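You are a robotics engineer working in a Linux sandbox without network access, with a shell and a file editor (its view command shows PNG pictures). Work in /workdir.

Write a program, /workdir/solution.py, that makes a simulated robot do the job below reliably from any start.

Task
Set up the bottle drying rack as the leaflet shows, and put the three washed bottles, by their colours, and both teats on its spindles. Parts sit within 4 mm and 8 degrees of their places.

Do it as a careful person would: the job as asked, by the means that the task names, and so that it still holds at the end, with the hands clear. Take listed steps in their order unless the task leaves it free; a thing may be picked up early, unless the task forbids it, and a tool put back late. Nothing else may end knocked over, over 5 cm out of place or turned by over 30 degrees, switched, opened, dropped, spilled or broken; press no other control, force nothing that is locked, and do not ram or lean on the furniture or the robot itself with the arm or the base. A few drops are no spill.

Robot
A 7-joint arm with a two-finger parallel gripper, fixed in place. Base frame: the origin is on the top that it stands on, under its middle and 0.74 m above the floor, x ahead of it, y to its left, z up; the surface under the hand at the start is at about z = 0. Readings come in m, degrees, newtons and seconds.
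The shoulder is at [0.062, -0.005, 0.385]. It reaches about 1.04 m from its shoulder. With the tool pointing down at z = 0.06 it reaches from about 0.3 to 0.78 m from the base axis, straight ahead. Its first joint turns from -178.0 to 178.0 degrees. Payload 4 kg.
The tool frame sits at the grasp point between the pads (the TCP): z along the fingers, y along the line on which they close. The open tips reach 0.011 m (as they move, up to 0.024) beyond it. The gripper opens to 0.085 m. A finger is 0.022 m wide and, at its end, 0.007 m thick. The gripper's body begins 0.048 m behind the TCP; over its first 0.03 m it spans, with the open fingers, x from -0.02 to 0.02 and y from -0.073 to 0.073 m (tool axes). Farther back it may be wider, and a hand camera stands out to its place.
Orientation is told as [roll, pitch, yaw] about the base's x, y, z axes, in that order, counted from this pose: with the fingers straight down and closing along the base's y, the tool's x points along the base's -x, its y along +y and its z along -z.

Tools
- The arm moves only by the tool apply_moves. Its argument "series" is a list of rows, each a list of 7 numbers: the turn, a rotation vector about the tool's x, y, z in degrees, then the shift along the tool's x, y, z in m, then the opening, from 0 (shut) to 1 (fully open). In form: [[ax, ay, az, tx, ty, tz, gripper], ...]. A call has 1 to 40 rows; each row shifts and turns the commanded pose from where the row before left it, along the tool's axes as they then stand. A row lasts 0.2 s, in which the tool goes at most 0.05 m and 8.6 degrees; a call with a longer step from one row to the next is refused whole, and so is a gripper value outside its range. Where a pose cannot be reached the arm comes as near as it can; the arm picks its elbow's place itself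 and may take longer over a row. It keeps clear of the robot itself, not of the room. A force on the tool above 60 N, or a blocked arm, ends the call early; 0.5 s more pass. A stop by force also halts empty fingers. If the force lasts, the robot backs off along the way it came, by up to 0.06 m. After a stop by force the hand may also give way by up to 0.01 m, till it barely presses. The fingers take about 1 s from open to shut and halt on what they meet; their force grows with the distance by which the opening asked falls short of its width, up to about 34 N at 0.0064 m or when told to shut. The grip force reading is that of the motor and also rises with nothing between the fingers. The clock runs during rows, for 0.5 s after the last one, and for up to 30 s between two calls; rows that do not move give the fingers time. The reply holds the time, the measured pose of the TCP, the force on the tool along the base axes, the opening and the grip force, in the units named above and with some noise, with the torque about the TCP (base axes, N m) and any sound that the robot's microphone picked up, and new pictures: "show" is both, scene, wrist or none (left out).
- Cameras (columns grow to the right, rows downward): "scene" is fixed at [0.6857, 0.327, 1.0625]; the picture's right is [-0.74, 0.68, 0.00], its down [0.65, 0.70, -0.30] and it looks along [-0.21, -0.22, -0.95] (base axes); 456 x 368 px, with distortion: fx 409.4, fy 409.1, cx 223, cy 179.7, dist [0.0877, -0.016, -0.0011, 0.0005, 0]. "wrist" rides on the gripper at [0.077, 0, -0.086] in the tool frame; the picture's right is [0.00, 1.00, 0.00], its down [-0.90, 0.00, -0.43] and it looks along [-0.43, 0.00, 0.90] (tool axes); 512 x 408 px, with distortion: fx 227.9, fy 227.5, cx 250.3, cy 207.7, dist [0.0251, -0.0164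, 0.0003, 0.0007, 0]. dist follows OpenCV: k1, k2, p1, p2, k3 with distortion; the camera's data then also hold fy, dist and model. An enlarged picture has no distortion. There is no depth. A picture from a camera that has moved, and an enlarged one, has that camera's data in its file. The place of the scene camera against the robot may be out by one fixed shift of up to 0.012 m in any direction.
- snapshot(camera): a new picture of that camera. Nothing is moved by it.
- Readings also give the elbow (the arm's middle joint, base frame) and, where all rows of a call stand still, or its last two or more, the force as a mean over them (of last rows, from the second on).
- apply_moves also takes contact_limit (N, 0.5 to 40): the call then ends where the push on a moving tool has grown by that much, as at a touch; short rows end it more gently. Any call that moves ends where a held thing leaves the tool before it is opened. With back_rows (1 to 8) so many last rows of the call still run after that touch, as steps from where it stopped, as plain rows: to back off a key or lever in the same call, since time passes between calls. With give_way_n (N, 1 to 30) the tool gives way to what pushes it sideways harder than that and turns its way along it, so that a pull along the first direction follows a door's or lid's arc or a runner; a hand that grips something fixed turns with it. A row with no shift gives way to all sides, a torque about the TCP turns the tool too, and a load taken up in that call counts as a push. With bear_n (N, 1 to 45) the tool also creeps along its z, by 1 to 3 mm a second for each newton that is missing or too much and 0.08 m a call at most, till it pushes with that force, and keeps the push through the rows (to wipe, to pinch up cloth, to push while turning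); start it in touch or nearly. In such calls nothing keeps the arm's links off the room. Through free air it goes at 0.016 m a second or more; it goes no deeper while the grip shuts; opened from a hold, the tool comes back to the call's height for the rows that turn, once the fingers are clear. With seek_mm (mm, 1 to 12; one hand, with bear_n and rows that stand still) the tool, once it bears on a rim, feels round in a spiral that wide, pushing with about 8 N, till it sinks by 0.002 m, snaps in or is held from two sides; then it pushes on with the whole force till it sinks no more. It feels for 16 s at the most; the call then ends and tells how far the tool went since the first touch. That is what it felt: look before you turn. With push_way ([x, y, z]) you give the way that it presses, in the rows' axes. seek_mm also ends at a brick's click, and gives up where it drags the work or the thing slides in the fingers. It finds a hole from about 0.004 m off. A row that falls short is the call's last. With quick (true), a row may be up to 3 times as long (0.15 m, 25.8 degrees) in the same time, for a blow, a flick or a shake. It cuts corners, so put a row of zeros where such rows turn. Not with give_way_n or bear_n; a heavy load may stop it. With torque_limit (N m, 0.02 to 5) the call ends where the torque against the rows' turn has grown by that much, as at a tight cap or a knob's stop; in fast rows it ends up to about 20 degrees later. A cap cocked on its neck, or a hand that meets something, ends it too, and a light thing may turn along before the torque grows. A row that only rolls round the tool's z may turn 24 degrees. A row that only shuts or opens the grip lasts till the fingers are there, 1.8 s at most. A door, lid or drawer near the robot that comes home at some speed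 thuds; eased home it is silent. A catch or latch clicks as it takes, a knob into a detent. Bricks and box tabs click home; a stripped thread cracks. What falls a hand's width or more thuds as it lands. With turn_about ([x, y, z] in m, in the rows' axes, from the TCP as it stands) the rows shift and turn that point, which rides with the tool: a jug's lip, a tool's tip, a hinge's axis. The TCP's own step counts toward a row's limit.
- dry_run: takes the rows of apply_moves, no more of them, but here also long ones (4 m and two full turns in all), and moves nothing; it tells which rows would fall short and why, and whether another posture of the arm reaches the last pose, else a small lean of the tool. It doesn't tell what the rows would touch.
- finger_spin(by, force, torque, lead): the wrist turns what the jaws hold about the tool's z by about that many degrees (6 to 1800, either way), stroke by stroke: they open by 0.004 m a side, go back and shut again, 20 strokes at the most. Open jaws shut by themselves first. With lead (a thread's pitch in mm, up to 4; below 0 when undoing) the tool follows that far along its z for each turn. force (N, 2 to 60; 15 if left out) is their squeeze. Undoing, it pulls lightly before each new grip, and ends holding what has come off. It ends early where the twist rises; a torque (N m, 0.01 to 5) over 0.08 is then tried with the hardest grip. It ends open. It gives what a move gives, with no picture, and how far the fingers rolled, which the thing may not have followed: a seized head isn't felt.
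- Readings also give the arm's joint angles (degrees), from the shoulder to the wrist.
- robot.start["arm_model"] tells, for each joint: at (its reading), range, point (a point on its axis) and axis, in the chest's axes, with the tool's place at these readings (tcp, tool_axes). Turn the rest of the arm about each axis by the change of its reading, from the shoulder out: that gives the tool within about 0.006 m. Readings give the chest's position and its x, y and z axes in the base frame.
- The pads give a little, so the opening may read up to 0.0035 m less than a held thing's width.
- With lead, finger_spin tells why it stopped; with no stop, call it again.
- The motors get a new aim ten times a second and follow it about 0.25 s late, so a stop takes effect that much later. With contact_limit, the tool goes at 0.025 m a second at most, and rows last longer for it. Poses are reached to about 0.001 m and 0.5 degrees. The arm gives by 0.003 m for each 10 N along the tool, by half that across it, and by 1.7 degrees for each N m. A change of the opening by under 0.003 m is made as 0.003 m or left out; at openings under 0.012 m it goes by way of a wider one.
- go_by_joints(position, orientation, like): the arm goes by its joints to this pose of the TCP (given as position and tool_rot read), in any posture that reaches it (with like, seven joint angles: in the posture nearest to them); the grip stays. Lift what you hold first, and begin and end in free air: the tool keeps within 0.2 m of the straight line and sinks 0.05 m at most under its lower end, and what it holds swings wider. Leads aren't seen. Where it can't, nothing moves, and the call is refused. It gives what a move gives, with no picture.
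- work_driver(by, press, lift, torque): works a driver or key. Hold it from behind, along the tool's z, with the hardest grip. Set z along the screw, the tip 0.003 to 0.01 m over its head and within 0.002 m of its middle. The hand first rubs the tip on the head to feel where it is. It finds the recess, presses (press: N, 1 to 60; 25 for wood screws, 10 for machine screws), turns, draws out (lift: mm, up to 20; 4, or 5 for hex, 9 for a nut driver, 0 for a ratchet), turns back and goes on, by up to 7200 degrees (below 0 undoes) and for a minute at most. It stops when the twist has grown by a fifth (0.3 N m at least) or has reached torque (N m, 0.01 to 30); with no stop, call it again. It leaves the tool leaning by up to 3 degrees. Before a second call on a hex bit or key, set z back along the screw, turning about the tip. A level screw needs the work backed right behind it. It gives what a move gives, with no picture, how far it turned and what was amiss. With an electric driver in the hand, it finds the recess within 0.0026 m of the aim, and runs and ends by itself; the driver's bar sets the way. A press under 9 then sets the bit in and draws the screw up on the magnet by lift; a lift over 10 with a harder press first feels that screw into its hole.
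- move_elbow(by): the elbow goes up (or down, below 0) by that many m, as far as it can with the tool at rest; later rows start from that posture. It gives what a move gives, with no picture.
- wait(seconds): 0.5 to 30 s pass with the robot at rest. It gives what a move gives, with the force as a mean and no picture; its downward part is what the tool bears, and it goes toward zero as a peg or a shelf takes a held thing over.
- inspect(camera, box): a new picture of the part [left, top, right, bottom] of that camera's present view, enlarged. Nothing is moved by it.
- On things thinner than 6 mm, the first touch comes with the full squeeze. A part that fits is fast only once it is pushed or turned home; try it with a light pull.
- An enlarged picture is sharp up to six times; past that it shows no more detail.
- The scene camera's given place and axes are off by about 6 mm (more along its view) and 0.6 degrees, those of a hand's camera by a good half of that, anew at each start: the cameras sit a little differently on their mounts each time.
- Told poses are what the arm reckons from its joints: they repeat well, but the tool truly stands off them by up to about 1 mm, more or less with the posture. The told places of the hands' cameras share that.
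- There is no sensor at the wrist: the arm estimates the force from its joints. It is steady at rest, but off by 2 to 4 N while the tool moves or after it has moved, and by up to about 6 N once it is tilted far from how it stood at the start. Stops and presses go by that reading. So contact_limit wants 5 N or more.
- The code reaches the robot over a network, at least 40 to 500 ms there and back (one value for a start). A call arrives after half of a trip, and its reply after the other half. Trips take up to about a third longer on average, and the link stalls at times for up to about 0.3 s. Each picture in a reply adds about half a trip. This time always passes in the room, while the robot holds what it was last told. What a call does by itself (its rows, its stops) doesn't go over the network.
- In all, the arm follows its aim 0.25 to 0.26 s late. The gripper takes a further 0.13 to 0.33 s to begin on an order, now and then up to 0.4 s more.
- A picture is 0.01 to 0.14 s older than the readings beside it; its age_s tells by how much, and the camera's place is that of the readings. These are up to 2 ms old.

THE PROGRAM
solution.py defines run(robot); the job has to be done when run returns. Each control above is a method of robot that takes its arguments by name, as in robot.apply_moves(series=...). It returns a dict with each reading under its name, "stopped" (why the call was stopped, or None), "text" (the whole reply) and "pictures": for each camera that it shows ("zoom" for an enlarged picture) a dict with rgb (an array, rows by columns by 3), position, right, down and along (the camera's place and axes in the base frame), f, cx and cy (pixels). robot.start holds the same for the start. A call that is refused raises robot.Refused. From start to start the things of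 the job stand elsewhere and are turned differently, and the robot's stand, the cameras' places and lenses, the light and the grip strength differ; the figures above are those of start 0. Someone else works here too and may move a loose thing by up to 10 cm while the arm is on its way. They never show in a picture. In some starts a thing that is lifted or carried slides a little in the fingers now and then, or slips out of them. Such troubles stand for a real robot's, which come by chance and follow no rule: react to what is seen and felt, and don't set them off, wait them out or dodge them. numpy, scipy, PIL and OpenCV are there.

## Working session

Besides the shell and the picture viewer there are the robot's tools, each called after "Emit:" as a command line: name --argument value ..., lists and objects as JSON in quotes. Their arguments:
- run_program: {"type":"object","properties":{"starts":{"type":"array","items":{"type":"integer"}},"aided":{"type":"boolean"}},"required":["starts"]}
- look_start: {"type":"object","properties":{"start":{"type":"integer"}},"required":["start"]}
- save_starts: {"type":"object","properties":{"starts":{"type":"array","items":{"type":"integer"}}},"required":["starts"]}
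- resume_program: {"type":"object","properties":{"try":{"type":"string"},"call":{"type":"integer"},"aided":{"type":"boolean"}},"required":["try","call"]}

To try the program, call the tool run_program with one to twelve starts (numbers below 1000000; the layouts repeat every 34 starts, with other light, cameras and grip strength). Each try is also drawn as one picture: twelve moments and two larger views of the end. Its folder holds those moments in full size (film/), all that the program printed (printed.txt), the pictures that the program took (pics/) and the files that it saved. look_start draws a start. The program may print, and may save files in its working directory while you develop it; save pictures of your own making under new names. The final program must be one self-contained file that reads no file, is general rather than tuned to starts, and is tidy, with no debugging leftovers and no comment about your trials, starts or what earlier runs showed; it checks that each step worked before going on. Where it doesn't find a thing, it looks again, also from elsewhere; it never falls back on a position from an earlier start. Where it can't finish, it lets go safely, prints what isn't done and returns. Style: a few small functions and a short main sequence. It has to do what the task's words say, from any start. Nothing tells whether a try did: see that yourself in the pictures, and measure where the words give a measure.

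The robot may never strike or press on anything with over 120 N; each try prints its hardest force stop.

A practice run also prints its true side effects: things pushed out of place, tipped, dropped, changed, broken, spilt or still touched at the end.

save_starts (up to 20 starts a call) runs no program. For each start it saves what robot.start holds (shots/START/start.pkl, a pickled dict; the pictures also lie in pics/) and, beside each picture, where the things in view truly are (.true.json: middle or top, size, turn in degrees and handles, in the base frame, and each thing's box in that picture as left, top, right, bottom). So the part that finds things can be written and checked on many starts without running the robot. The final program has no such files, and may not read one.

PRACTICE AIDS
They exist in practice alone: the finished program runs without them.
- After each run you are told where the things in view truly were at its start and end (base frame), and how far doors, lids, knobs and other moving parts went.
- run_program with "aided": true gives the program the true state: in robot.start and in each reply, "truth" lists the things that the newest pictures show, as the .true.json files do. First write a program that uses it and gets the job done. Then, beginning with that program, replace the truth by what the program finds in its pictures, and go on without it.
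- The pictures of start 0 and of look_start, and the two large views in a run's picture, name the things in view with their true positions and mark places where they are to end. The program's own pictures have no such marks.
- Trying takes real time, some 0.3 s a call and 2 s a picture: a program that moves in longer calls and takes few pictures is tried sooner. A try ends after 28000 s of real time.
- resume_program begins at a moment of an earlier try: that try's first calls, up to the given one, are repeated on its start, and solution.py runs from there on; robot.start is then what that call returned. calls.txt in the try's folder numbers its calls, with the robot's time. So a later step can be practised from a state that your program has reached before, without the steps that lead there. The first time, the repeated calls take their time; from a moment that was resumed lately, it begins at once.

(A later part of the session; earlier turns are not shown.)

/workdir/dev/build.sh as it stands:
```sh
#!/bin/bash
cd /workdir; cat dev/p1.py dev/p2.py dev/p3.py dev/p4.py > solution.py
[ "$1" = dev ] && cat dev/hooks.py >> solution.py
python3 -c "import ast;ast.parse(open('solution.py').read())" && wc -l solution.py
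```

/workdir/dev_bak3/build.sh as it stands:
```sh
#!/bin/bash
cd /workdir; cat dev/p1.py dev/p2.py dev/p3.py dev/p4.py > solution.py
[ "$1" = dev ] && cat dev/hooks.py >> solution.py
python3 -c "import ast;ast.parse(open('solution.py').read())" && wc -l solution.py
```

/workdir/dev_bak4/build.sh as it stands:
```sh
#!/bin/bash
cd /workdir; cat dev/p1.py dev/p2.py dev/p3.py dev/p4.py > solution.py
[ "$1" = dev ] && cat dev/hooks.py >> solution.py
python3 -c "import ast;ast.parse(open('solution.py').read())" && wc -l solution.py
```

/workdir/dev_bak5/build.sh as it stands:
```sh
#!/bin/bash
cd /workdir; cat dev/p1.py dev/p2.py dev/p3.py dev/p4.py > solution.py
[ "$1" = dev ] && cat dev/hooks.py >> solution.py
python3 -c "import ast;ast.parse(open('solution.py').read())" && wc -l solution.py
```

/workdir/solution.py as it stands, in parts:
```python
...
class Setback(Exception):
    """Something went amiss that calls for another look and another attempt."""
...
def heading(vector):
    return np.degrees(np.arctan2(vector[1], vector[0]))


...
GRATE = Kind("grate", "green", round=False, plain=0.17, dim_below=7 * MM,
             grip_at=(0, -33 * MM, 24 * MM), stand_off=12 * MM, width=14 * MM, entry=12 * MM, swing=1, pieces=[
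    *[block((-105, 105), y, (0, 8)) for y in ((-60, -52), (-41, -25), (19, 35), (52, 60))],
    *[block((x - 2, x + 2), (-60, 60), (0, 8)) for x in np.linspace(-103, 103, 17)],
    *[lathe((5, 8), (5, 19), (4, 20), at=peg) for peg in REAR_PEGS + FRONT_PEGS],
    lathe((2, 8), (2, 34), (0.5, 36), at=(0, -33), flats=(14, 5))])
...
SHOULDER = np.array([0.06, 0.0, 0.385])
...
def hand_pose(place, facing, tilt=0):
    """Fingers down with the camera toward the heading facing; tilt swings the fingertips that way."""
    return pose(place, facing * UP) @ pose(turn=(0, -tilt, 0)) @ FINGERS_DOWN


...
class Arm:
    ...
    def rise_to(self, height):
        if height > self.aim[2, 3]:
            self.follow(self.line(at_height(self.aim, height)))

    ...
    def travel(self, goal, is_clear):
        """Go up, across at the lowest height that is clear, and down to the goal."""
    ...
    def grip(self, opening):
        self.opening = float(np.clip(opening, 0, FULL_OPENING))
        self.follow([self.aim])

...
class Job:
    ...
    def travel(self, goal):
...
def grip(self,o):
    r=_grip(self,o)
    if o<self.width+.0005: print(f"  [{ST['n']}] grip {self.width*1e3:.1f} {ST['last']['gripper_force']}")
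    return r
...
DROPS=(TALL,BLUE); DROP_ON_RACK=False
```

Emit:
run_program --starts '[18,27,10]' --aided true

```text
start 18: the program ran to its end; ended at 691 s after 373 calls; force stops 0; side effects: none; picture: runs/033_start18/film.png
truly, at the start (base frame, m): white drip base middle [0.44, -0.26, 0.013], turned 0.0 degrees; green rack grate middle [0.139, -0.26, 0.022], turned 90.0 degrees; tall white spindle middle [0.634, -0.336, 0.051], turned 0.0 degrees; tall white spindle middle [0.634, -0.26, 0.051], turned 0.0 degrees; tall white spindle middle [0.634, -0.184, 0.051], turned 0.0 degrees; short purple spindle middle [0.255, -0.346, 0.028], turned 0.0 degrees; short purple spindle middle [0.255, -0.292, 0.028], turned 0.0 degrees; washed pink bottle middle [0.828, -0.224, 0.054], turned -104.0 degrees; washed blue bottle middle [0.727, -0.184, 0.058], turned 0.0 degrees; washed yellow bottle middle [0.727, -0.336, 0.058], turned 0.0 degrees; washed silicone teat middle [0.255, -0.236, 0.025], turned 0.0 degrees; washed silicone teat middle [0.255, -0.176, 0.025], turned 0.0 degrees; bottle rack leaflet middle [0.572, 0.089, 0.133], turned 0.0 degrees
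truly, at the end (base frame, m): white drip base middle [0.44, -0.259, 0.013], turned 0.0 degrees; green rack grate middle [0.439, -0.25, 0.031], turned 0.0 degrees; tall white spindle middle [0.512, -0.222, 0.068], turned 60.0 degrees; tall white spindle middle [0.438, -0.223, 0.068], turned -119.0 degrees; short purple spindle middle [0.501, -0.282, 0.045], turned 15.0 degrees; washed pink bottle middle [0.364, -0.224, 0.083], turned -58.0 degrees; washed blue bottle middle [0.438, -0.224, 0.083], turned -33.0 degrees; washed yellow bottle middle [0.511, -0.223, 0.083], turned 16.0 degrees; washed silicone teat middle [0.5, -0.282, 0.081], turned -15.0 degrees; washed silicone teat middle [0.376, -0.283, 0.081], turned -102.0 degrees; washed bottle tray middle [0.682, -0.26, 0.007], turned 0.0 degrees; grate tray middle [0.183, -0.26, 0.007], turned 0.0 degrees; bottle rack leaflet middle [0.572, 0.089, 0.133], turned 0.0 degrees
[44] t=101.7 STOP stopped in row 22: the arm was blocked (upper arm on something outside); the commanded pose is now the measured one [ 190.4 -300.5  246.5]
[44] Setback: stopped in row 22: the arm was blocked (upper arm on something outside); the commanded pose is now the measured one
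[122] Setback: the short spindle has been moved
[228] Setback: the arm fell short
[373] The rack is set up, with the bottles and teats on it.
[373] elbow minx -135 minz 444 side -296..61
[373] end t 688.9 done 11 jams

start 27: the program ran to its end; ended at 675 s after 361 calls; force stops 0; side effects: none; picture: runs/033_start27/film.png
truly, at the start (base frame, m): white drip base middle [0.332, -0.337, 0.013], turned 1.0 degrees; green rack grate middle [0.039, -0.36, 0.022], turned 90.0 degrees; tall white spindle middle [0.534, -0.436, 0.051], turned 0.0 degrees; tall white spindle middle [0.534, -0.36, 0.051], turned 0.0 degrees; tall white spindle middle [0.534, -0.284, 0.051], turned 0.0 degrees; short purple spindle middle [0.155, -0.446, 0.028], turned 0.0 degrees; short purple spindle middle [0.155, -0.392, 0.028], turned 0.0 degrees; washed pink bottle middle [0.737, -0.297, 0.054], turned -117.0 degrees; washed blue bottle middle [0.626, -0.295, 0.058], turned -178.0 degrees; washed yellow bottle middle [0.627, -0.436, 0.058], turned 0.0 degrees; washed silicone teat middle [0.155, -0.336, 0.025], turned 0.0 degrees; washed silicone teat middle [0.155, -0.276, 0.025], turned 0.0 degrees; bottle rack leaflet middle [0.419, -0.081, 0.133], turned -6.0 degrees; washed bottle tray middle [0.582, -0.36, 0.007], turned 0.0 degrees
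truly, at the end (base frame, m): white drip base middle [0.333, -0.336, 0.013], turned 1.0 degrees; green rack grate middle [0.334, -0.325, 0.031], turned 1.0 degrees; tall white spindle middle [0.259, -0.299, 0.068], turned 31.0 degrees; tall white spindle middle [0.333, -0.297, 0.068], turned 46.0 degrees; tall white spindle middle [0.407, -0.295, 0.068], turned 46.0 degrees; short purple spindle middle [0.397, -0.356, 0.045], turned 30.0 degrees; short purple spindle middle [0.273, -0.359, 0.045], turned -45.0 degrees; washed pink bottle middle [0.26, -0.3, 0.083], turned 95.0 degrees; washed blue bottle middle [0.334, -0.296, 0.083], turned -117.0 degrees; washed yellow bottle middle [0.407, -0.294, 0.083], turned 15.0 degrees; washed silicone teat middle [0.273, -0.358, 0.081], turned 46.0 degrees; washed silicone teat middle [0.397, -0.355, 0.081], turned -13.0 degrees; bottle rack leaflet middle [0.419, -0.081, 0.133], turned -6.0 degrees; grate tray middle [0.083, -0.36, 0.007], turned 0.0 degrees; washed bottle tray middle [0.582, -0.36, 0.007], turned 0.0 degrees
[42] Setback: the arm fell short
[198] Setback: forced drop of blue bottle
[361] The rack is set up, with the bottles and teats on it.
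[361] elbow minx 40 minz 402 side -120..234
[361] end t 673.6 done 11 jams teat9@298 teat9@324

start 10: the program ran to its end; ended at 613 s after 349 calls; force stops 0; side effects: none; picture: runs/033_start10/film.png
truly, at the start (base frame, m): white drip base middle [0.292, 0.398, 0.013], turned 95.0 degrees; green rack grate middle [0.31, 0.089, 0.022], turned 180.0 degrees; tall white spindle middle [0.423, 0.599, 0.051], turned 91.0 degrees; tall white spindle middle [0.347, 0.598, 0.051], turned 91.0 degrees; tall white spindle middle [0.271, 0.597, 0.051], turned 91.0 degrees; short purple spindle middle [0.396, 0.205, 0.028], turned 90.0 degrees; short purple spindle middle [0.342, 0.205, 0.028], turned 90.0 degrees; washed pink bottle middle [0.35, 0.678, 0.058], turned 25.0 degrees; washed blue bottle middle [0.27, 0.69, 0.058], turned 91.0 degrees; washed yellow bottle middle [0.422, 0.692, 0.058], turned 91.0 degrees; washed silicone teat middle [0.286, 0.205, 0.025], turned 90.0 degrees; washed silicone teat middle [0.226, 0.205, 0.025], turned 90.0 degrees; bottle rack leaflet middle [0.009, 0.467, 0.133], turned 86.0 degrees
truly, at the end (base frame, m): white drip base middle [0.295, 0.399, 0.013], turned 95.0 degrees; green rack grate middle [0.285, 0.399, 0.031], turned 94.0 degrees; tall white spindle middle [0.253, 0.471, 0.068], turned -99.0 degrees; tall white spindle middle [0.265, 0.323, 0.068], turned -145.0 degrees; tall white spindle middle [0.259, 0.397, 0.068], turned 125.0 degrees; short purple spindle middle [0.314, 0.463, 0.045], turned 95.0 degrees; washed pink bottle middle [0.266, 0.322, 0.083], turned 135.0 degrees; washed blue bottle middle [0.26, 0.398, 0.083], turned 21.0 degrees; washed yellow bottle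 middle [0.254, 0.472, 0.083], turned 124.0 degrees; washed silicone teat middle [0.324, 0.34, 0.081], turned 79.0 degrees; washed silicone teat middle [0.315, 0.463, 0.081], turned 110.0 degrees; bottle rack leaflet middle [0.009, 0.467, 0.133], turned 86.0 degrees; washed bottle tray middle [0.346, 0.646, 0.007], turned 91.0 degrees; grate tray middle [0.31, 0.133, 0.007], turned 90.0 degrees
[45] Setback: the arm fell short
[201] Setback: the arm fell short
[349] The rack is set up, with the bottles and teats on it.
[349] elbow minx 93 minz 512 side -182..70
[349] end t 611.6 done 11 jams short10@140 short10@164 teat8@294
```

```bash
cd /workdir; cat > dev/x11.py <<'E'

# forced drops
_put=Job.put; DROP={}
def put(self,kind,seat):
    rng=np.random.default_rng(int(abs(self.arm.robot.start['position'][0])*1e4)+len(self.done))
    if kind in DROPS and kind not in DROP:
        DROP[kind]=1
        free=[s for o,s in self.spots if o is GRATE][0][:2,3]
        place=np.r_[free+rng.uniform(-.02,.02,2),.16]
        if DROP_ON_RACK: place=np.r_[self.rack[:2,3]+rng.uniform(-.04,.04,2),.2]
        r=norm((place-SHOULDER)[:2])
        goal=hand_pose(place,heading(place-SHOULDER)+rng.uniform(-50,50),0 if kind is GRATE else 30 if r>.5 else -30)
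        self.travel(goal); o=self.arm.opening; self.arm.grip(.085); self.arm.rise_to(.2); self.arm.grip(o)
        raise Setback('forced drop of '+kind.name)
    return _put(self,kind,seat)
Job.put=put
E
bash dev/build.sh dev; cat dev/x11.py >> solution.py; echo "DROPS=(TALL,SHORT,BLUE,TEAT); DROP_ON_RACK=False" >> solution.py
```

```text
1221 solution.py
```

Emit:
run_program --starts '[3,21,6]' --aided true

```text
start 3: the program ran to its end; ended at 503 s after 328 calls; force stops 0; side effects: none; picture: runs/034_start3/film.png
truly, at the start (base frame, m): white drip base middle [0.448, -0.356, 0.013], turned -2.0 degrees; green rack grate middle [0.139, -0.36, 0.022], turned 90.0 degrees; tall white spindle middle [0.634, -0.436, 0.051], turned 0.0 degrees; tall white spindle middle [0.634, -0.36, 0.051], turned 0.0 degrees; tall white spindle middle [0.634, -0.284, 0.051], turned 0.0 degrees; short purple spindle middle [0.255, -0.446, 0.028], turned 0.0 degrees; short purple spindle middle [0.255, -0.392, 0.028], turned 0.0 degrees; washed pink bottle middle [0.839, -0.399, 0.054], turned -11.0 degrees; washed blue bottle middle [0.727, -0.284, 0.058], turned 0.0 degrees; washed yellow bottle middle [0.727, -0.436, 0.058], turned 0.0 degrees; washed silicone teat middle [0.255, -0.336, 0.025], turned 0.0 degrees; washed silicone teat middle [0.255, -0.276, 0.025], turned 0.0 degrees; bottle rack leaflet middle [0.542, -0.071, 0.133], turned -2.0 degrees; washed bottle tray middle [0.682, -0.36, 0.007], turned 0.0 degrees
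truly, at the end (base frame, m): white drip base middle [0.448, -0.358, 0.013], turned -3.0 degrees; green rack grate middle [0.449, -0.349, 0.031], turned -3.0 degrees; tall white spindle middle [0.377, -0.319, 0.068], turned 32.0 degrees; tall white spindle middle [0.451, -0.323, 0.068], turned 42.0 degrees; tall white spindle middle [0.525, -0.326, 0.068], turned 43.0 degrees; short purple spindle middle [0.255, -0.446, 0.028], turned 0.0 degrees; short purple spindle middle [0.172, -0.486, 0.021], turned -2.0 degrees; washed pink bottle middle [0.839, -0.399, 0.054], turned -11.0 degrees; washed blue bottle middle [0.727, -0.284, 0.058], turned 0.0 degrees; washed yellow bottle middle [0.727, -0.436, 0.058], turned 0.0 degrees; washed silicone teat middle [0.255, -0.336, 0.025], turned 0.0 degrees; washed silicone teat middle [0.255, -0.276, 0.025], turned 0.0 degrees
[46] Setback: forced drop of tall spindle
[134] Setback: forced drop of short spindle
[158] Setback: the arm fell short
[162] Setback: the arm fell short
[186] Setback: the arm fell short
[190] Setback: the arm fell short
[214] Setback: the arm fell short
[218] Setback: the arm fell short
[242] Setback: the arm fell short
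[246] Setback: the arm fell short
[270] Setback: the arm fell short
[274] Setback: the arm fell short
[298] Setback: the arm fell short
[302] Setback: the arm fell short
[326] Setback: the arm fell short
[328] Not done: short spindle, short spindle, pink bottle, blue bottle, yellow bottle, teat, teat
[328] elbow minx 76 minz 494 side -78..147
[328] end t 502.5 done 4 jams tall11@115

start 21: the program ran to its end; ended at 3342 s after 1874 calls; force stops 0; side effects: none; picture: runs/034_start21/film.png
truly, at the start (base frame, m): white drip base middle [0.509, 0.0, 0.013], turned 135.0 degrees; green rack grate middle [0.722, -0.213, 0.022], turned -135.0 degrees; tall white spindle middle [0.426, 0.191, 0.051], turned 135.0 degrees; tall white spindle middle [0.372, 0.137, 0.051], turned 135.0 degrees; tall white spindle middle [0.318, 0.084, 0.051], turned 135.0 degrees; short purple spindle middle [0.701, -0.07, 0.028], turned 135.0 degrees; short purple spindle middle [0.663, -0.108, 0.028], turned 135.0 degrees; washed pink bottle middle [0.2, 0.257, 0.054], turned -35.0 degrees; washed blue bottle middle [0.252, 0.149, 0.058], turned 135.0 degrees; washed yellow bottle middle [0.32, 0.359, 0.054], turned -135.0 degrees; washed silicone teat middle [0.623, -0.148, 0.025], turned 135.0 degrees; washed silicone teat middle [0.581, -0.19, 0.025], turned 135.0 degrees; bottle rack leaflet middle [0.355, -0.211, 0.133], turned 139.0 degrees; grate tray middle [0.691, -0.181, 0.007], turned 135.0 degrees
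truly, at the end (base frame, m): white drip base middle [0.509, 0.0, 0.013], turned 135.0 degrees; green rack grate middle [0.502, -0.009, 0.031], turned 135.0 degrees; tall white spindle middle [0.535, -0.08, 0.068], turned 77.0 degrees; tall white spindle middle [0.483, -0.028, 0.068], turned 136.0 degrees; tall white spindle middle [0.431, 0.024, 0.068], turned 150.0 degrees; short purple spindle middle [0.701, -0.07, 0.028], turned 135.0 degrees; short purple spindle middle [0.871, -0.276, 0.018], turned 86.0 degrees; washed pink bottle middle [0.2, 0.257, 0.054], turned -35.0 degrees; washed blue bottle middle [0.252, 0.149, 0.058], turned 135.0 degrees; washed yellow bottle middle [0.32, 0.359, 0.054], turned -135.0 degrees; washed silicone teat middle [0.623, -0.148, 0.025], turned 135.0 degrees; washed silicone teat middle [0.581, -0.19, 0.025], turned 135.0 degrees; grate tray middle [0.691, -0.181, 0.007], turned 135.0 degrees; bottle rack leaflet middle [0.355, -0.211, 0.133], turned 139.0 degrees
[50] Setback: forced drop of tall spindle
[143] Setback: forced drop of short spindle
[276] Setback: no short spindle was found within reach
[409] Setback: no short spindle was found within reach
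[542] Setback: no short spindle was found within reach
[675] Setback: no short spindle was found within reach
[808] Setback: no short spindle was found within reach
[941] Setback: no short spindle was found within reach
[1074] Setback: no short spindle was found within reach
[1207] Setback: no short spindle was found within reach
[1340] Setback: no short spindle was found within reach
[1473] Setback: no short spindle was found within reach
[1606] Setback: no short spindle was found within reach
[1739] Setback: no short spindle was found within reach
[1872] Setback: no short spindle was found within reach
[1874] Not done: short spindle, short spindle, pink bottle, blue bottle, yellow bottle, teat, teat
[1874] elbow minx 37 minz 479 side -244..-2
[1874] end t 3341.6 done 4 jams

start 6: the program ran to its end; ended at 738 s after 587 calls; force stops 0; side effects: none; picture: runs/034_start6/film.png
truly, at the start (base frame, m): white drip base middle [0.46, 0.36, 0.013], turned 180.0 degrees; green rack grate middle [0.761, 0.36, 0.022], turned -90.0 degrees; tall white spindle middle [0.266, 0.436, 0.051], turned 180.0 degrees; tall white spindle middle [0.266, 0.36, 0.051], turned 180.0 degrees; tall white spindle middle [0.266, 0.284, 0.051], turned 180.0 degrees; short purple spindle middle [0.645, 0.446, 0.028], turned -180.0 degrees; short purple spindle middle [0.645, 0.392, 0.028], turned -180.0 degrees; washed pink bottle middle [0.186, 0.356, 0.058], turned -77.0 degrees; washed blue bottle middle [0.173, 0.284, 0.058], turned 180.0 degrees; washed yellow bottle middle [0.065, 0.479, 0.054], turned 28.0 degrees; washed silicone teat middle [0.645, 0.336, 0.025], turned 180.0 degrees; washed silicone teat middle [0.645, 0.276, 0.025], turned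 180.0 degrees; bottle rack leaflet middle [0.36, 0.028, 0.133], turned 174.0 degrees
truly, at the end (base frame, m): white drip base middle [0.458, 0.361, 0.013], turned 180.0 degrees; green rack grate middle [0.457, 0.352, 0.031], turned 180.0 degrees; tall white spindle middle [0.457, 0.325, 0.068], turned -166.0 degrees; tall white spindle middle [0.531, 0.325, 0.068], turned -166.0 degrees; tall white spindle middle [0.383, 0.325, 0.068], turned -74.0 degrees; short purple spindle middle [0.695, 0.501, 0.025], turned 26.0 degrees; short purple spindle middle [0.519, 0.384, 0.045], turned 120.0 degrees; washed pink bottle middle [0.186, 0.356, 0.058], turned -77.0 degrees; washed blue bottle middle [0.173, 0.284, 0.058], turned -180.0 degrees; washed yellow bottle middle [0.065, 0.479, 0.054], turned 28.0 degrees; washed silicone teat middle [0.645, 0.336, 0.025], turned 180.0 degrees; washed silicone teat middle [0.645, 0.276, 0.025], turned -180.0 degrees; grate tray middle [0.717, 0.36, 0.007], turned -180.0 degrees; washed bottle tray middle [0.218, 0.36, 0.007], turned -180.0 degrees; bottle rack leaflet middle [0.36, 0.028, 0.133], turned 174.0 degrees
[52] Setback: forced drop of tall spindle
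[153] Setback: forced drop of short spindle
[171] Setback: the arm fell short
[222] Setback: no short spindle was found within reach
[255] Setback: no short spindle was found within reach
[288] Setback: no short spindle was found within reach
[321] Setback: no short spindle was found within reach
[354] Setback: no short spindle was found within reach
[387] Setback: no short spindle was found within reach
[420] Setback: no short spindle was found within reach
[453] Setback: no short spindle was found within reach
[486] Setback: no short spindle was found within reach
[519] Setback: no short spindle was found within reach
[552] Setback: no short spindle was found within reach
[585] Setback: no short spindle was found within reach
[587] Not done: short spindle, pink bottle, blue bottle, yellow bottle, teat, teat
[587] elbow minx 171 minz 408 side -189..89
[587] end t 737.4 done 5 jams
```

```bash
cd /workdir; for s in 3 21 6; do echo "#$s"; awk '/forced drop of short/{f=1} f' runs/034_start$s/dev.txt | grep -v "measure_rack\|measure_seated\|grip" | cut -c1-150 | head -16; done; echo; awk '/forced drop of tall/{f=1} f' runs/034_start21/dev.txt | grep -v "measure_rack\|measure_seated" | cut -c1-160 | head -18
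```

```text
#3
Setback: forced drop of short spindle
== short spindle t=253.6 call 147
Setback: the arm fell short
Setback: the arm fell short
== short spindle t=290.4 call 175
Setback: the arm fell short
Setback: the arm fell short
== short spindle t=327.2 call 203
Setback: the arm fell short
Setback: the arm fell short
== short spindle t=364.2 call 231
Setback: the arm fell short
Setback: the arm fell short
== short spindle t=401.8 call 259
Setback: the arm fell short
Setback: the arm fell short
#21
Setback: forced drop of short spindle
== short spindle t=270.2 call 156
  [173] note_fallen   short spindle sup 1.00 moved [-0.6 -1.4 -0.5] err [-9.3 19.3  1.2] lean 88.5/86
  [176] measure_loose short spindle sup 0.00 moved [-12. -12.   0.] err [-20.7   8.3   2.3] lean 87.0/86
  [193] note_fallen   short spindle sup 0.97 moved [-1.  -1.7 -0.2] err [-9.2 19.5  1.4] lean 88.8/86
  [196] measure_loose short spindle sup 0.00 moved [-12. -12.   0.] err [-20.2   8.3   2.3] lean 87.0/86
  [213] note_fallen   short spindle sup 0.99 moved [-0.3 -1.3 -0.3] err [-9.  19.3  1.2] lean 89.1/86
  [216] measure_loose short spindle sup 0.00 moved [-12. -12.   0.] err [-20.7   8.3   2.3] lean 87.0/86
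  [233] note_fallen   short spindle sup 0.99 moved [-0.8 -1.6 -0.4] err [-9.4 19.5  1.7] lean 87.5/86
  [236] measure_loose short spindle sup 0.00 moved [-12. -12.   0.] err [-20.7   8.3   2.3] lean 87.0/86
  [253] note_fallen   short spindle sup 0.95 moved [-0.4 -1.4 -1. ] err [-9.  19.3  1. ] lean 87.7/86
  [256] measure_loose short spindle sup 0.00 moved [-12. -12.   0.] err [-20.7   8.3   2.3] lean 87.0/86
  [273] note_fallen   short spindle sup 0.98 moved [-0.8 -1.  -0.6] err [-9.4 19.6  1.8] lean 86.9/86
  [276] measure_loose short spindle sup 0.00 moved [-12. -12.   0.] err [-20.7   7.8   2.3] lean 87.0/86
Setback: no short spindle was found within reach
== short spindle t=507.4 call 289
#6
Setback: forced drop of short spindle
== short spindle t=312.9 call 166
Setback: the arm fell short
== short spindle t=336.5 call 184
  [187] measure_loose short spindle sup 1.00 moved [0.5 0.7 2. ] err [-1.   1.2  0. ] lean 0.0/0
  [190] measure_loose short spindle sup 1.00 moved [0.3 0.  0.2] err [-0.7  1.3  0.2] lean 0.0/0
  [192] lower left 0.4 F [-1.9, -0.2, 1.4] stop False stance [ 33.9 704.5  47.6  84.6  -0.    0.2] j7 78.3
  [198] measure_held  short spindle sup 0.99 moved [ 0.5 -0.2 -0.5] err [-0.8  1.4  0.3] lean 0.1/0
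  [199] settle 1 miss(tool) [-0.4 -0.1 -0.8]
  [200] lower left 2.7 F [0.7, -0.9, 5.0] stop False stance [ 40.  599.5  64.6  18.7  -0.2   0.2] j7 12.6
== short spindle t=379.4 call 204
  [207] measure_loose short spindle sup 0.34 moved [ 0.3  0.7 -0.5] err [ 1.  -3.1  0.5] lean 0.0/65
  [207] note_fallen   short spindle sup 0.98 moved [-0.5 -2.5 -6.7] err [-0.8  2.3 -2.4] lean 64.7/65
  [210] measure_loose short spindle sup 0.95 moved [-0.1 -3.3 -5.1] err [-0.3  1.5 -0.7] lean 64.7/65
  [213] measure_loose short spindle sup 0.97 moved [-0.2  0.   0.1] err [-0.5  1.6 -0.6] lean 64.6/65
  [216] measure_loose short spindle sup 0.94 moved [-0.  0. -0.] err [-0.6  1.6 -0.6] lean 64.6/65

Setback: forced drop of tall spindle
  [51] grip 0.0 32.2
  [52] grip 14.0 0.1
  [53] grip 84.8 0.0
== tall spindle t=114.2 call 57
  [61] measure_loose tall spindle  sup 0.99 moved [ 0.3 -0.4  1.7] err [-1.  -0.5 -0.3] lean 0.1/0
  [62] grip 26.0 0.1
  [64] measure_loose tall spindle  sup 0.95 moved [ 0.3  0.2 -0.2] err [-0.6 -0.4 -0.5] lean 0.2/0
  [66] lower left -0.1 F [-0.2, 0.7, -0.2] stop False stance [-18.6 734.7  89.2   0.4  -0.  -10. ] j7 -16.3
  [67] grip 11.6 39.7
  [72] measure_held  tall spindle  sup 0.90 moved [-0.3  0.6  0.2] err [ 0.5 -1.7  0.2] lean 0.5/0
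  [74] settle 2 miss(tool) [ 0.3 -0.3 -0.1]
  [75] lower left 2.8 F [-0.8, -1.4, 6.8] stop False stance [ -9.6 480.2 107.5   7.5  -0.1 -10.8] j7 -41.7
  [76] grip 26.0 0.1
== tall spindle t=150.2 call 79
  [82] measure_loose tall spindle  sup 0.00 moved [-12. -12.   0.] err [140.9  13.6 -19. ] lean 0.0/0
  [82] note_fallen   tall spindle  sup 0.67 moved [8.9 9.3 4.3] err [-319.9  208.9  -31.1] lean 103.8/0
  [85] measure_loose tall spindle  sup 0.00 moved [-71.6 -22.8  -0.2] err [-317.2  214.7  -34.4] lean 102.3/0
```

```bash
cd /workdir && wc -l dev/p*.py && cat dev/p1.py
```

```text
  222 dev/p1.py
  239 dev/p2.py
  206 dev/p3.py
  453 dev/p4.py
   37 dev/plan.py
 1157 total
"""Set up the bottle drying rack as its leaflet shows.

Every part has a small model made of convex pieces. The outline of a model is matched to the
pictures to find a loose part, to see how it lies in the fingers and to check how it sits.
Poses are 4 x 4 matrices in the robot's base frame; lengths are in m and angles in degrees.
"""
from dataclasses import dataclass
from itertools import product

import cv2
import numpy as np
from numpy.linalg import inv, norm
from scipy.optimize import least_squares
from scipy.spatial import ConvexHull
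from scipy.spatial.transform import Rotation

MM = 0.001
UP, UPRIGHT = np.array([0.0, 0.0, 1.0]), np.eye(4)
FLOOR = 2 * MM    # midway between the table and a tray's floor


class Setback(Exception):
    """Something went amiss that calls for another look and another attempt."""


# ---------------------------------------------------------------- geometry

def pose(place=(0, 0, 0), turn=(0, 0, 0)):
    """The pose with this place and this rotation vector."""
    matrix = np.eye(4)
    matrix[:3, :3] = Rotation.from_rotvec(turn, degrees=True).as_matrix()
    matrix[:3, 3] = place
    return matrix


def raised(matrix, height):
    return pose(height * UP) @ matrix


def at_height(matrix, height):
    return raised(matrix, height - matrix[2, 3])


def spun(matrix, angle, about=(0, 0, 0)):
    """The pose turned about the vertical through one of its points."""
    pivot = placed(matrix, about)
    return pose(pivot, angle * UP) @ pose(-pivot) @ matrix


def apart(first, second):
    return norm(first[:3, 3] - second[:3, 3])


def turn_of(matrix):
    return Rotation.from_matrix(matrix[:3, :3]).as_rotvec(degrees=True)


def placed(matrix, points):
    return np.asarray(points) @ matrix[:3, :3].T + matrix[:3, 3]


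def unit(vectors):
    return vectors / np.maximum(norm(vectors, axis=-1, keepdims=True), 1e-12)


def wrap(angle):
    return (angle + 180) % 360 - 180


def heading(vector):
    return np.degrees(np.arctan2(vector[1], vector[0]))


def lean(matrix):
    """The angle between a part's axis and the vertical."""
    return np.degrees(np.arccos(np.clip(matrix[2, 2], -1, 1)))


def ramp(value, zero, one):
    return np.clip((value - zero) / (one - zero), 0, 1)


# ---------------------------------------------------------------- the parts (sizes in mm)

def lathe(*profile, at=(0, 0), flats=(0, 0)):
    """A round piece from (radius, height) pairs; flats stretch it into a rounded box."""
    angles = np.radians(np.arange(4.5, 360, 9))
    ring = np.c_[np.cos(angles), np.sin(angles)]
    return MM * np.vstack([np.c_[at + np.sign(ring) * flats + radius * ring, np.full(len(ring), height)]
                           for radius, height in profile])


def block(x, y, z):
    return MM * np.array(list(product(x, y, z)), float)


def skin(piece, spacing):
    """Points all over a convex piece, about this far apart, the outermost among them."""
    count = int(np.ptp(piece, axis=0).max() / spacing) + 2
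    weights = np.array([(a, b, count - a - b) for a in range(count + 1) for b in range(count + 1 - a)]) / count
    points = (weights @ piece[ConvexHull(piece).simplices]).reshape(-1, 3)
    outward = abs((points - piece.min(0)) / np.ptp(piece, axis=0) - 0.5).sum(1)
    points = points[np.argsort(-outward)]
    return points[np.unique(np.round(points / spacing), axis=0, return_index=True)[1]]


@dataclass(eq=False)
class Kind:
    name: str
    colour: str
    pieces: list
    grip_at: tuple = (0, 0, 0)    # the spot that the pads close on
    stand_off: float = 0          # how far behind that spot the TCP stays
    width: float = 0              # between the fingers there
    spare: float = 14 * MM        # by how much the fingers open wider to take it
    soft: bool = False            # whether the grip squashes it
    swing: float = 0.3            # how far it may swing between the pads
    side_view: float = 0          # how far from the vertical one has to look to see whether it leans
    rests: float = 0              # the lean at which it lies when it has fallen over
    entry: float = 0              # how far the part goes down over or into its seat
    dim_below: float = -1         # edges under this height lie in shadow
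    plain: float = 0.36           # the contrast along its outline from which it counts as seen
    sure: float = 0.5             # the share of its outline that a close view has to show
    round: bool = True
    marks: tuple = None           # a second colour that tells front from back: (colour, points)

    def __post_init__(self):
        self.points = np.vstack(self.pieces)
        self.middle = (self.points.min(0) + self.points.max(0)) / 2
        self.half = np.ptp(self.points, axis=0) / 2
        self.size = self.half[:2].mean()
        self.body = self.pieces if self.round else self.pieces[:1]
        self.cloud = np.vstack([skin(piece, 7 * MM + self.size / 15) for piece in self.pieces])


def box_of(kind):
    return block(*np.c_[kind.middle - kind.half, kind.middle + kind.half] / MM)


def top_of(kind, where):
    return placed(where, kind.points)[:, 2].max()


def bottom_of(kind, where):
    return placed(where, kind.points)[:, 2].min()


def fallen(kind):
    """The part's pose when it has fallen over, with its middle above the origin."""
    where = pose(turn=(0, kind.rests, 0)) @ pose(-kind.middle)
    return raised(where, -bottom_of(kind, where))


def astray(where):
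    """Whether a loose part does not simply stand on the table or a tray."""
    return lean(where) > 8 or where[2, 3] > 12 * MM


def spins_freely(kind, where):
    """Whether the part looks the same from all sides, being round and upright."""
    return kind.round and lean(where) < 8


REAR_PEGS = [(-74, 27), (0, 27), (74, 27)]
FRONT_PEGS = [(-62, -33), (62, -33)]

TAB = block((-12, 0, 12), (-80, -76), [10])
DRAWINGS = MM * np.array([(x, 0.53 * z - 96, z) for x, z in (
    (-57, 180), (49, 160), (143, 163), (-160, 38), (-58, 42), (44, 51), (152, 51))])

BASE = Kind("drip base", "rack", round=False, plain=0.25, sure=0.77, marks=("tab", TAB), pieces=[
    lathe((4, 0), (7, 1), (8, 4), (8, 23.5), (7.5, 24.6), (6.5, 25), flats=(102, 57))])
GRATE = Kind("grate", "green", round=False, plain=0.17, dim_below=7 * MM,
             grip_at=(0, -33 * MM, 24 * MM), stand_off=12 * MM, width=14 * MM, entry=12 * MM, swing=1, pieces=[
    *[block((-105, 105), y, (0, 8)) for y in ((-60, -52), (-41, -25), (19, 35), (52, 60))],
    *[block((x - 2, x + 2), (-60, 60), (0, 8)) for x in np.linspace(-103, 103, 17)],
    *[lathe((5, 8), (5, 19), (4, 20), at=peg) for peg in REAR_PEGS + FRONT_PEGS],
    lathe((2, 8), (2, 34), (0.5, 36), at=(0, -33), flats=(14, 5))])
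GRATE.body = [block((-105, 105), (-60, 60), (0, 8))]
TALL = Kind("tall spindle", "white", rests=102,
            grip_at=(0, 0, 72 * MM), stand_off=12 * MM, width=12 * MM, entry=12 * MM, pieces=[
    lathe((23, 0), (24, 1), (24, 7), (23, 8)), lathe((16, 8), (16, 16), (6.5, 28)),
    lathe((6.5, 28), (5.5, 91), (4, 94))])
SHORT = Kind("short spindle", "purple", rests=87,
             grip_at=(0, 0, 37 * MM), stand_off=6 * MM, width=38 * MM, entry=12 * MM, swing=8, pieces=[
    lathe((16, 0), (17, 1), (17, 8), (9, 12)), lathe((9, 12), (7.9, 32)),
    lathe((7.9, 32), (19, 35), (19, 39)), lathe((11.5, 39), (11.5, 46), (9.6, 48))])
TEAT = Kind("teat", "cream", rests=116, soft=True, side_view=30,
            grip_at=(0, 0, 35 * MM), stand_off=18 * MM, width=12 * MM, entry=8 * MM, pieces=[
    lathe((23.1, 0), (23.1, 3)), lathe((18.7, 3), (18.6, 13), (16.7, 18), (11.5, 23), (6, 28)),
    lathe((6, 28), (6.2, 37), (4, 41))])
PINK, BLUE, YELLOW = (
    Kind(f"{colour} bottle", colour, grip_at=(0, 0, 90 * MM), width=52 * MM, entry=86 * MM,
         rests=90, swing=1, sure=0.33, pieces=[
        lathe((20, 0), (20, 16)), lathe((20, 16), (26, 30), (26, 106), (24, 108))])
    for colour in ("pink", "blue", "yellow"))
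LEAFLET = Kind("leaflet", "paper", round=False, plain=0.1, marks=("print", DRAWINGS), pieces=[
    MM * np.array([(x, y, z) for x in (-210, 210) for y, z in ((-96, 0), (44, 265), (96, 0))])])

GRATE_IN_BASE = pose((0, 0, 13 * MM))


@dataclass(eq=False)
class Step:
    kind: Kind
    seat: np.ndarray    # in the axes of the seated grate, whose handle and the base's tab are toward -y

    def __iter__(self):
        return iter((self.kind, self.seat))


STEPS = [Step(kind, pose(MM * np.array([*peg, height]))) for kind, peg, height in [
    (GRATE, (0, 0), 0),
    *[(TALL, peg, 8) for peg in REAR_PEGS],
    *[(SHORT, peg, 8) for peg in FRONT_PEGS],
    *[(bottle, peg, 16) for bottle, peg in zip((PINK, BLUE, YELLOW), REAR_PEGS)],
    *[(TEAT, peg, 47.5) for peg in FRONT_PEGS]]]


def covers(upper, lower):
    """Whether a part in the first pose sits over one in the second."""
    return norm((upper - lower)[:2, 3]) < 0.02 and upper[2, 3] > lower[2, 3] + MM
```

```bash
cd /workdir && cat dev/p2.py
```

```text
# ---------------------------------------------------------------- seeing

# A tint is the pair log(R/G), log(B/G). A pale colour has a tint. The others have a hue in that plane,
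# the strengths at which they begin and at which they are plain, and the brightness under which they fade.
HUES = {"green": (-127, 0.05, 0.5, 1), "yellow": (-80, 0.12, 0.5, 0.25), "orange": (-50, 0.15, 0.5, 0.25),
        "pink": (22, 0.05, 0.25, 0.25), "purple": (60, 0.1, 0.45, 0.25), "blue": (132, 0.17, 0.36, 0.2)}
PALE = {"white": (0, 0), "cream": (0.03, -0.065)}
TABLE_TINT, GREENISH = np.array([-0.105, 0.085]), np.array([-0.65, -0.76])


def tint_of(rgb):
    logs = np.log(cv2.GaussianBlur(rgb, (0, 0), 0.7) + 6)
    return logs[..., [0, 2]] - logs[..., 1:2]


def colour_cast(picture):
    """The tint that white things have in this camera: it pairs with that of the pale blue table."""
    tint = tint_of(cv2.blur(picture["rgb"].astype("f4"), (3, 3)))[picture["rgb"].min(2) > 60]
    step, span = 0.005, 0.4
    counts = np.histogram2d(*tint.T, bins=round(2 * span / step), range=[(-span, span)] * 2)[0]
    counts = cv2.GaussianBlur(counts, (0, 0), 2.5)
    pairs = counts * np.roll(counts, -np.round(TABLE_TINT / step).astype(int), (0, 1))
    return (np.array(np.unravel_index(pairs.argmax(), pairs.shape)) + 0.5) * step - span


def camera_pose(picture):
    matrix = pose(picture["position"])
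    matrix[:3, :3] = Rotation.from_matrix(np.c_[picture["right"], picture["down"], picture["along"]]).as_matrix()
    return matrix


class View:
    """A picture without distortion, its camera's pose, and the pieces known to block the sight."""

    def __init__(self, picture, camera, cast, blockers=()):
        self.camera, self.eye, self.f = camera, camera[:3, 3], picture["f"]
        self.blocked = [rim_of(piece, self.eye) for piece in blockers]
        self.lens = np.array([[self.f, 0, picture["cx"]], [0, picture.get("fy", self.f), picture["cy"]], [0, 0, 1]])
        self.rgb = picture["rgb"].astype("f4")
        if "dist" in picture:
            self.rgb = cv2.undistort(self.rgb, self.lens, np.array(picture["dist"], float))
        self.tint = tint_of(self.rgb) - np.float32(cast)
        self.bright = cv2.GaussianBlur(self.rgb.max(2), (0, 0), 0.6)
        self.bright /= max(np.percentile(self.bright, 98), 1)
        self.maps = {}

    def likeness(self, colour):
        """How much each pixel looks like this colour, from 0 to 1."""
        if colour not in self.maps:
            if colour == "print":    # green drawings on white paper
                green, white = (cv2.GaussianBlur(self.likeness(name), (0, 0), 8) for name in ("green", "white"))
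                like = ramp(green, 0.002, 0.02) * ramp(white, 0.1, 0.25)
            elif colour == "tab":    # orange, widened for a rough match
                like = ramp(cv2.GaussianBlur(self.likeness("orange"), (0, 0), 6), 0, 0.2)
            elif colour == "rack":    # the white base, with or without the grate
                like = np.maximum(self.likeness("white"), self.likeness("green"))
            elif colour == "paper":    # white, with its print filled in
                like = cv2.morphologyEx(self.likeness("white"), cv2.MORPH_CLOSE, np.ones((17, 17)))
            elif colour in PALE:
                off = self.tint - PALE[colour]
                if colour == "white":    # it takes on some of the grate's green
                    off -= np.clip(off @ GREENISH, 0, 0.07)[..., None] * GREENISH
                like = ramp(norm(off, axis=2), 0.085, 0.035) * ramp(self.bright, 0.25, 0.5)
            else:
                hue, begins, plain, dim = HUES[colour]
                like = ramp(abs(wrap(heading(self.tint.T).T - hue)), 28, 16)
                like *= ramp(norm(self.tint, axis=2) * ramp(self.bright, 0, dim), begins, plain)
            self.maps[colour] = like.astype("f4")
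        return self.maps[colour]

    def pixels(self, points):
        rays = (points - self.eye) @ (self.lens @ self.camera[:3, :3].T).T
        return rays[..., :2] / np.maximum(rays[..., 2:], 1e-3)

    def holds(self, points):
        pixels = self.pixels(points)
        return ((pixels > 3) & (pixels < np.array(self.rgb.shape[1::-1]) - 4)).all(-1)

    def sample(self, image, points):
        """The image's values at a two-dimensional array of points."""
        return cv2.remap(image, self.pixels(points).astype("f4"), None, cv2.INTER_LINEAR)


def rim_of(piece, eye):
    """The edges that bound a convex piece as seen from the eye, with their outward normals."""
    rays = unit(piece - eye)
    ahead = unit(rays.mean(0))
    side = unit(np.cross(ahead, (0.6, 0.8, 0.1)))
    flat = np.c_[rays @ side, rays @ np.cross(ahead, side)] / np.maximum(rays @ ahead, 0.02)[:, None]
    first = cv2.convexHull((1e3 * flat).astype("f4"), returnPoints=False).ravel()
    second = np.roll(first, -1)
    normals = np.cross(rays[second], rays[first])
    return piece[first], piece[second], unit(normals), norm(normals, axis=1)


def clear_of(rims, rays):
    """Which of the rays from the eye pass outside all these rims."""
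    return np.all([np.ones(len(rays), bool)] + [(rays @ rim[2].T).max(1) > 0 for rim in rims], axis=0)


def outline(pieces, where, view, marks):
    """Up to so many points on the outline of these pieces, their outward normals, and which the view shows."""
    rims = [rim_of(placed(where, piece), view.eye) for piece in pieces]
    starts, ends, normals, spans = (np.concatenate(column) for column in zip(*rims))
    ends_at = np.cumsum(spans)
    marks = np.linspace(0, ends_at[-1], marks, endpoint=False)
    edge = np.searchsorted(ends_at, marks, side="right")
    share = (ends_at[edge] - marks) / spans[edge]
    points, normals = ends[edge] + share[:, None] * (starts[edge] - ends[edge]), normals[edge]
    rays = points + 0.2 * MM * normals - view.eye
    outer = clear_of(rims, rays)
    shown = clear_of(view.blocked, rays) & view.holds(points)
    return points[outer], normals[outer], shown[outer]


def edge_offsets(view, colour, points, normals, reach):
    """How far along each normal the colour ends in the picture, and how clearly."""
    pixel = np.median(norm(points - view.eye, axis=1)) / view.f
    count = int(np.ceil(reach / pixel)) + 3
    steps = np.arange(-count, count + 1)
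    lines = points[:, None] + pixel * steps[:, None] * normals[:, None]
    like, rgb = view.sample(view.likeness(colour), lines), view.sample(view.rgb, lines)
    fall = np.maximum(like[:, :-6] + like[:, 1:-5] - like[:, 5:-1] - like[:, 6:], 0) / 2
    slope = norm(rgb[:, 4:-2] - rgb[:, 2:-4], axis=2)
    best = (fall ** 2 * slope * (1 - 0.5 * (steps[3:-3] / count) ** 2)).argmax(1)
    rows = np.arange(len(points))
    near = np.clip(best[:, None] + (-1, 0, 1), 0, slope.shape[1] - 1)
    weights = slope[rows[:, None], near] ** 2 + 1e-6
    return pixel * ((near * weights).sum(1) / weights.sum(1) + steps[3]), ramp(fall[rows, best], 0.08, 0.25)


def fit(kind, guess, view, slack, frame=None, reach=5 * MM):
    """Match the part's outline to the view; return its pose and the share of the outline that is there.

    slack: how far the guess may be off along and about the axes of frame (by default the base
    frame's axes at the part).
    """
    frame = pose(guess[:3, 3]) if frame is None else frame
    pixel = norm(placed(guess, kind.middle) - view.eye) / view.f
    prior = np.diag(1 / np.r_[slack[:3], np.radians(slack[3:])] ** 2)
    change, where = np.zeros(6), guess
    for attempt in range(9):
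        width = max(reach * 0.65 ** attempt, 2.5 * pixel, 0.8 * MM)
        points, normals, shown = outline(kind.pieces, where, view, 100 * max(len(kind.pieces), 3))
        shown &= placed(inv(where), points)[:, 2] > kind.dim_below
        if shown.sum() < 25:
            return guess, 0.0
        points, normals = points[shown], normals[shown]
        offsets, clear = edge_offsets(view, kind.colour, points, normals, width)
        along = normals @ frame[:3, :3]
        slopes = np.c_[along, np.cross(placed(inv(frame), points), along)]
        step = np.zeros(6)
        for scale in (1, 0.5, 0.25):
            weights = clear / (1 + ((offsets - slopes @ step) / (scale * width)) ** 2) ** 2
            weighted = slopes.T * weights * 25 / (len(points) * (0.2 * width) ** 2)
            step = np.linalg.solve(weighted @ slopes + prior, weighted @ offsets - prior @ change)
        change += step
        where = frame @ pose(change[:3], np.degrees(change[3:])) @ inv(frame) @ guess
    there = clear * (abs(offsets - slopes @ step) < max(1.2 * pixel, 0.7 * MM))
    return where, there.sum() / max(len(points), (0.4 if kind.round else 0.1) * len(shown))


def patches(kind, view, height):
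    """The places at this height where the view shows a patch of the part's colour and size, best first."""
    span = np.arange(-1.1, 1.1, kind.size / 5)
    plane = np.dstack(np.meshgrid(span, span, height))
    like = view.sample(view.likeness(kind.marks[0] if kind.marks else kind.colour), plane)
    peaks = cv2.GaussianBlur(like, (0, 0), 2.5) - cv2.GaussianBlur(like, (0, 0), 5)
    tops = (peaks == cv2.dilate(peaks, np.ones((7, 7)))) & (peaks > 0.02)
    return plane[tops][np.argsort(-peaks[tops])]


def best_shift(kind, guesses, view, step, count):
    """The guess, shifted by up to count steps, with the most colour inside its outline and the least outside."""
    shifts = step * np.array(list(product(range(-count, count + 1), range(-count, count + 1), [0])))[:, None]
    like, depth, results = view.likeness(kind.colour), max(step, 3 * MM), []
    for guess in guesses:
        points, normals, _ = outline(kind.body, guess, view, 100)
        inside, outside = points + shifts - depth * normals, points + shifts + depth * normals
        scores = np.mean((view.sample(like, inside) - view.sample(like, outside)) * view.holds(outside), axis=1)
        if kind.marks:
            scores *= view.sample(view.likeness(kind.marks[0]), placed(guess, kind.marks[1]) + shifts).mean(1)
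        results.append((scores.max(), pose(shifts[scores.argmax(), 0]) @ guess))
    return max(results, key=lambda result: result[0])


def match(kind, guesses, view, slack, frame=None, favour=0.0):
    """The part's pose near one of the guesses, or None if the view does not show it there.

    favour: by how much more of the outline the other guesses have to beat the first.
    """
    for step in (0, 3 * MM):
        starts = [best_shift(kind, [guess], view, step, 4)[1] for guess in guesses] if step else guesses
        poses, supports = zip(*(fit(kind, start, view, slack, frame) for start in starts))
        best = np.argmax([supports[0] + favour, *supports[1:]])
        where, support = fit(kind, poses[best], view, slack, frame, reach=2 * MM)
        if support > kind.sure:
            return where
    return None


def tint_over(kind, where, view):
    points = placed(where, kind.cloud)
    return np.median(view.sample(view.tint, points[None])[0], axis=0)


def rightly_pale(kind, where, view):
    """Whether a white or cream part has its own tint rather than the other."""
    creamy = tint_over(kind, where, view) @ unit(np.array(PALE["cream"])) > 0.026
    return kind.colour not in PALE or creamy == (kind.colour == "cream")


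def search(kind, view, floor=FLOOR, rest=UPRIGHT):
    """Rough poses of the parts of this kind that the view shows resting so on this floor, the plainest first."""
    found, step = [], kind.size / 5
    headings, turns = ([0], [0]) if spins_freely(kind, rest) else (range(0, 360, 12), range(-20, 21, 10))
    for spot in patches(kind, view, floor + placed(rest, kind.points)[:, 2].mean())[:12]:
        guesses = [pose((*spot[:2], floor), angle * UP) @ rest for angle in headings]
        score, guess = best_shift(kind, guesses, view, step, 5)
        for finer in (2, 4, 8) if score > kind.plain / 3 else ():
            guesses = [spun(guess, angle / finer, kind.middle) for angle in turns]
            score, guess = best_shift(kind, guesses, view, step / finer, 2)
        if score > kind.plain and rightly_pale(kind, guess, view):
            found.append((score, guess))
    return distinct([guess for _, guess in sorted(found, key=lambda result: -result[0])], kind)


def overlap(kind, first, second):
    return norm(placed(first - second, kind.middle)[:2]) < 1.3 * kind.size


def distinct(poses, kind):
    """The poses without those that overlap an earlier one."""
    kept = []
    for where in poses:
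        if not any(overlap(kind, where, other) for other in kept):
            kept.append(where)
    return kept
```

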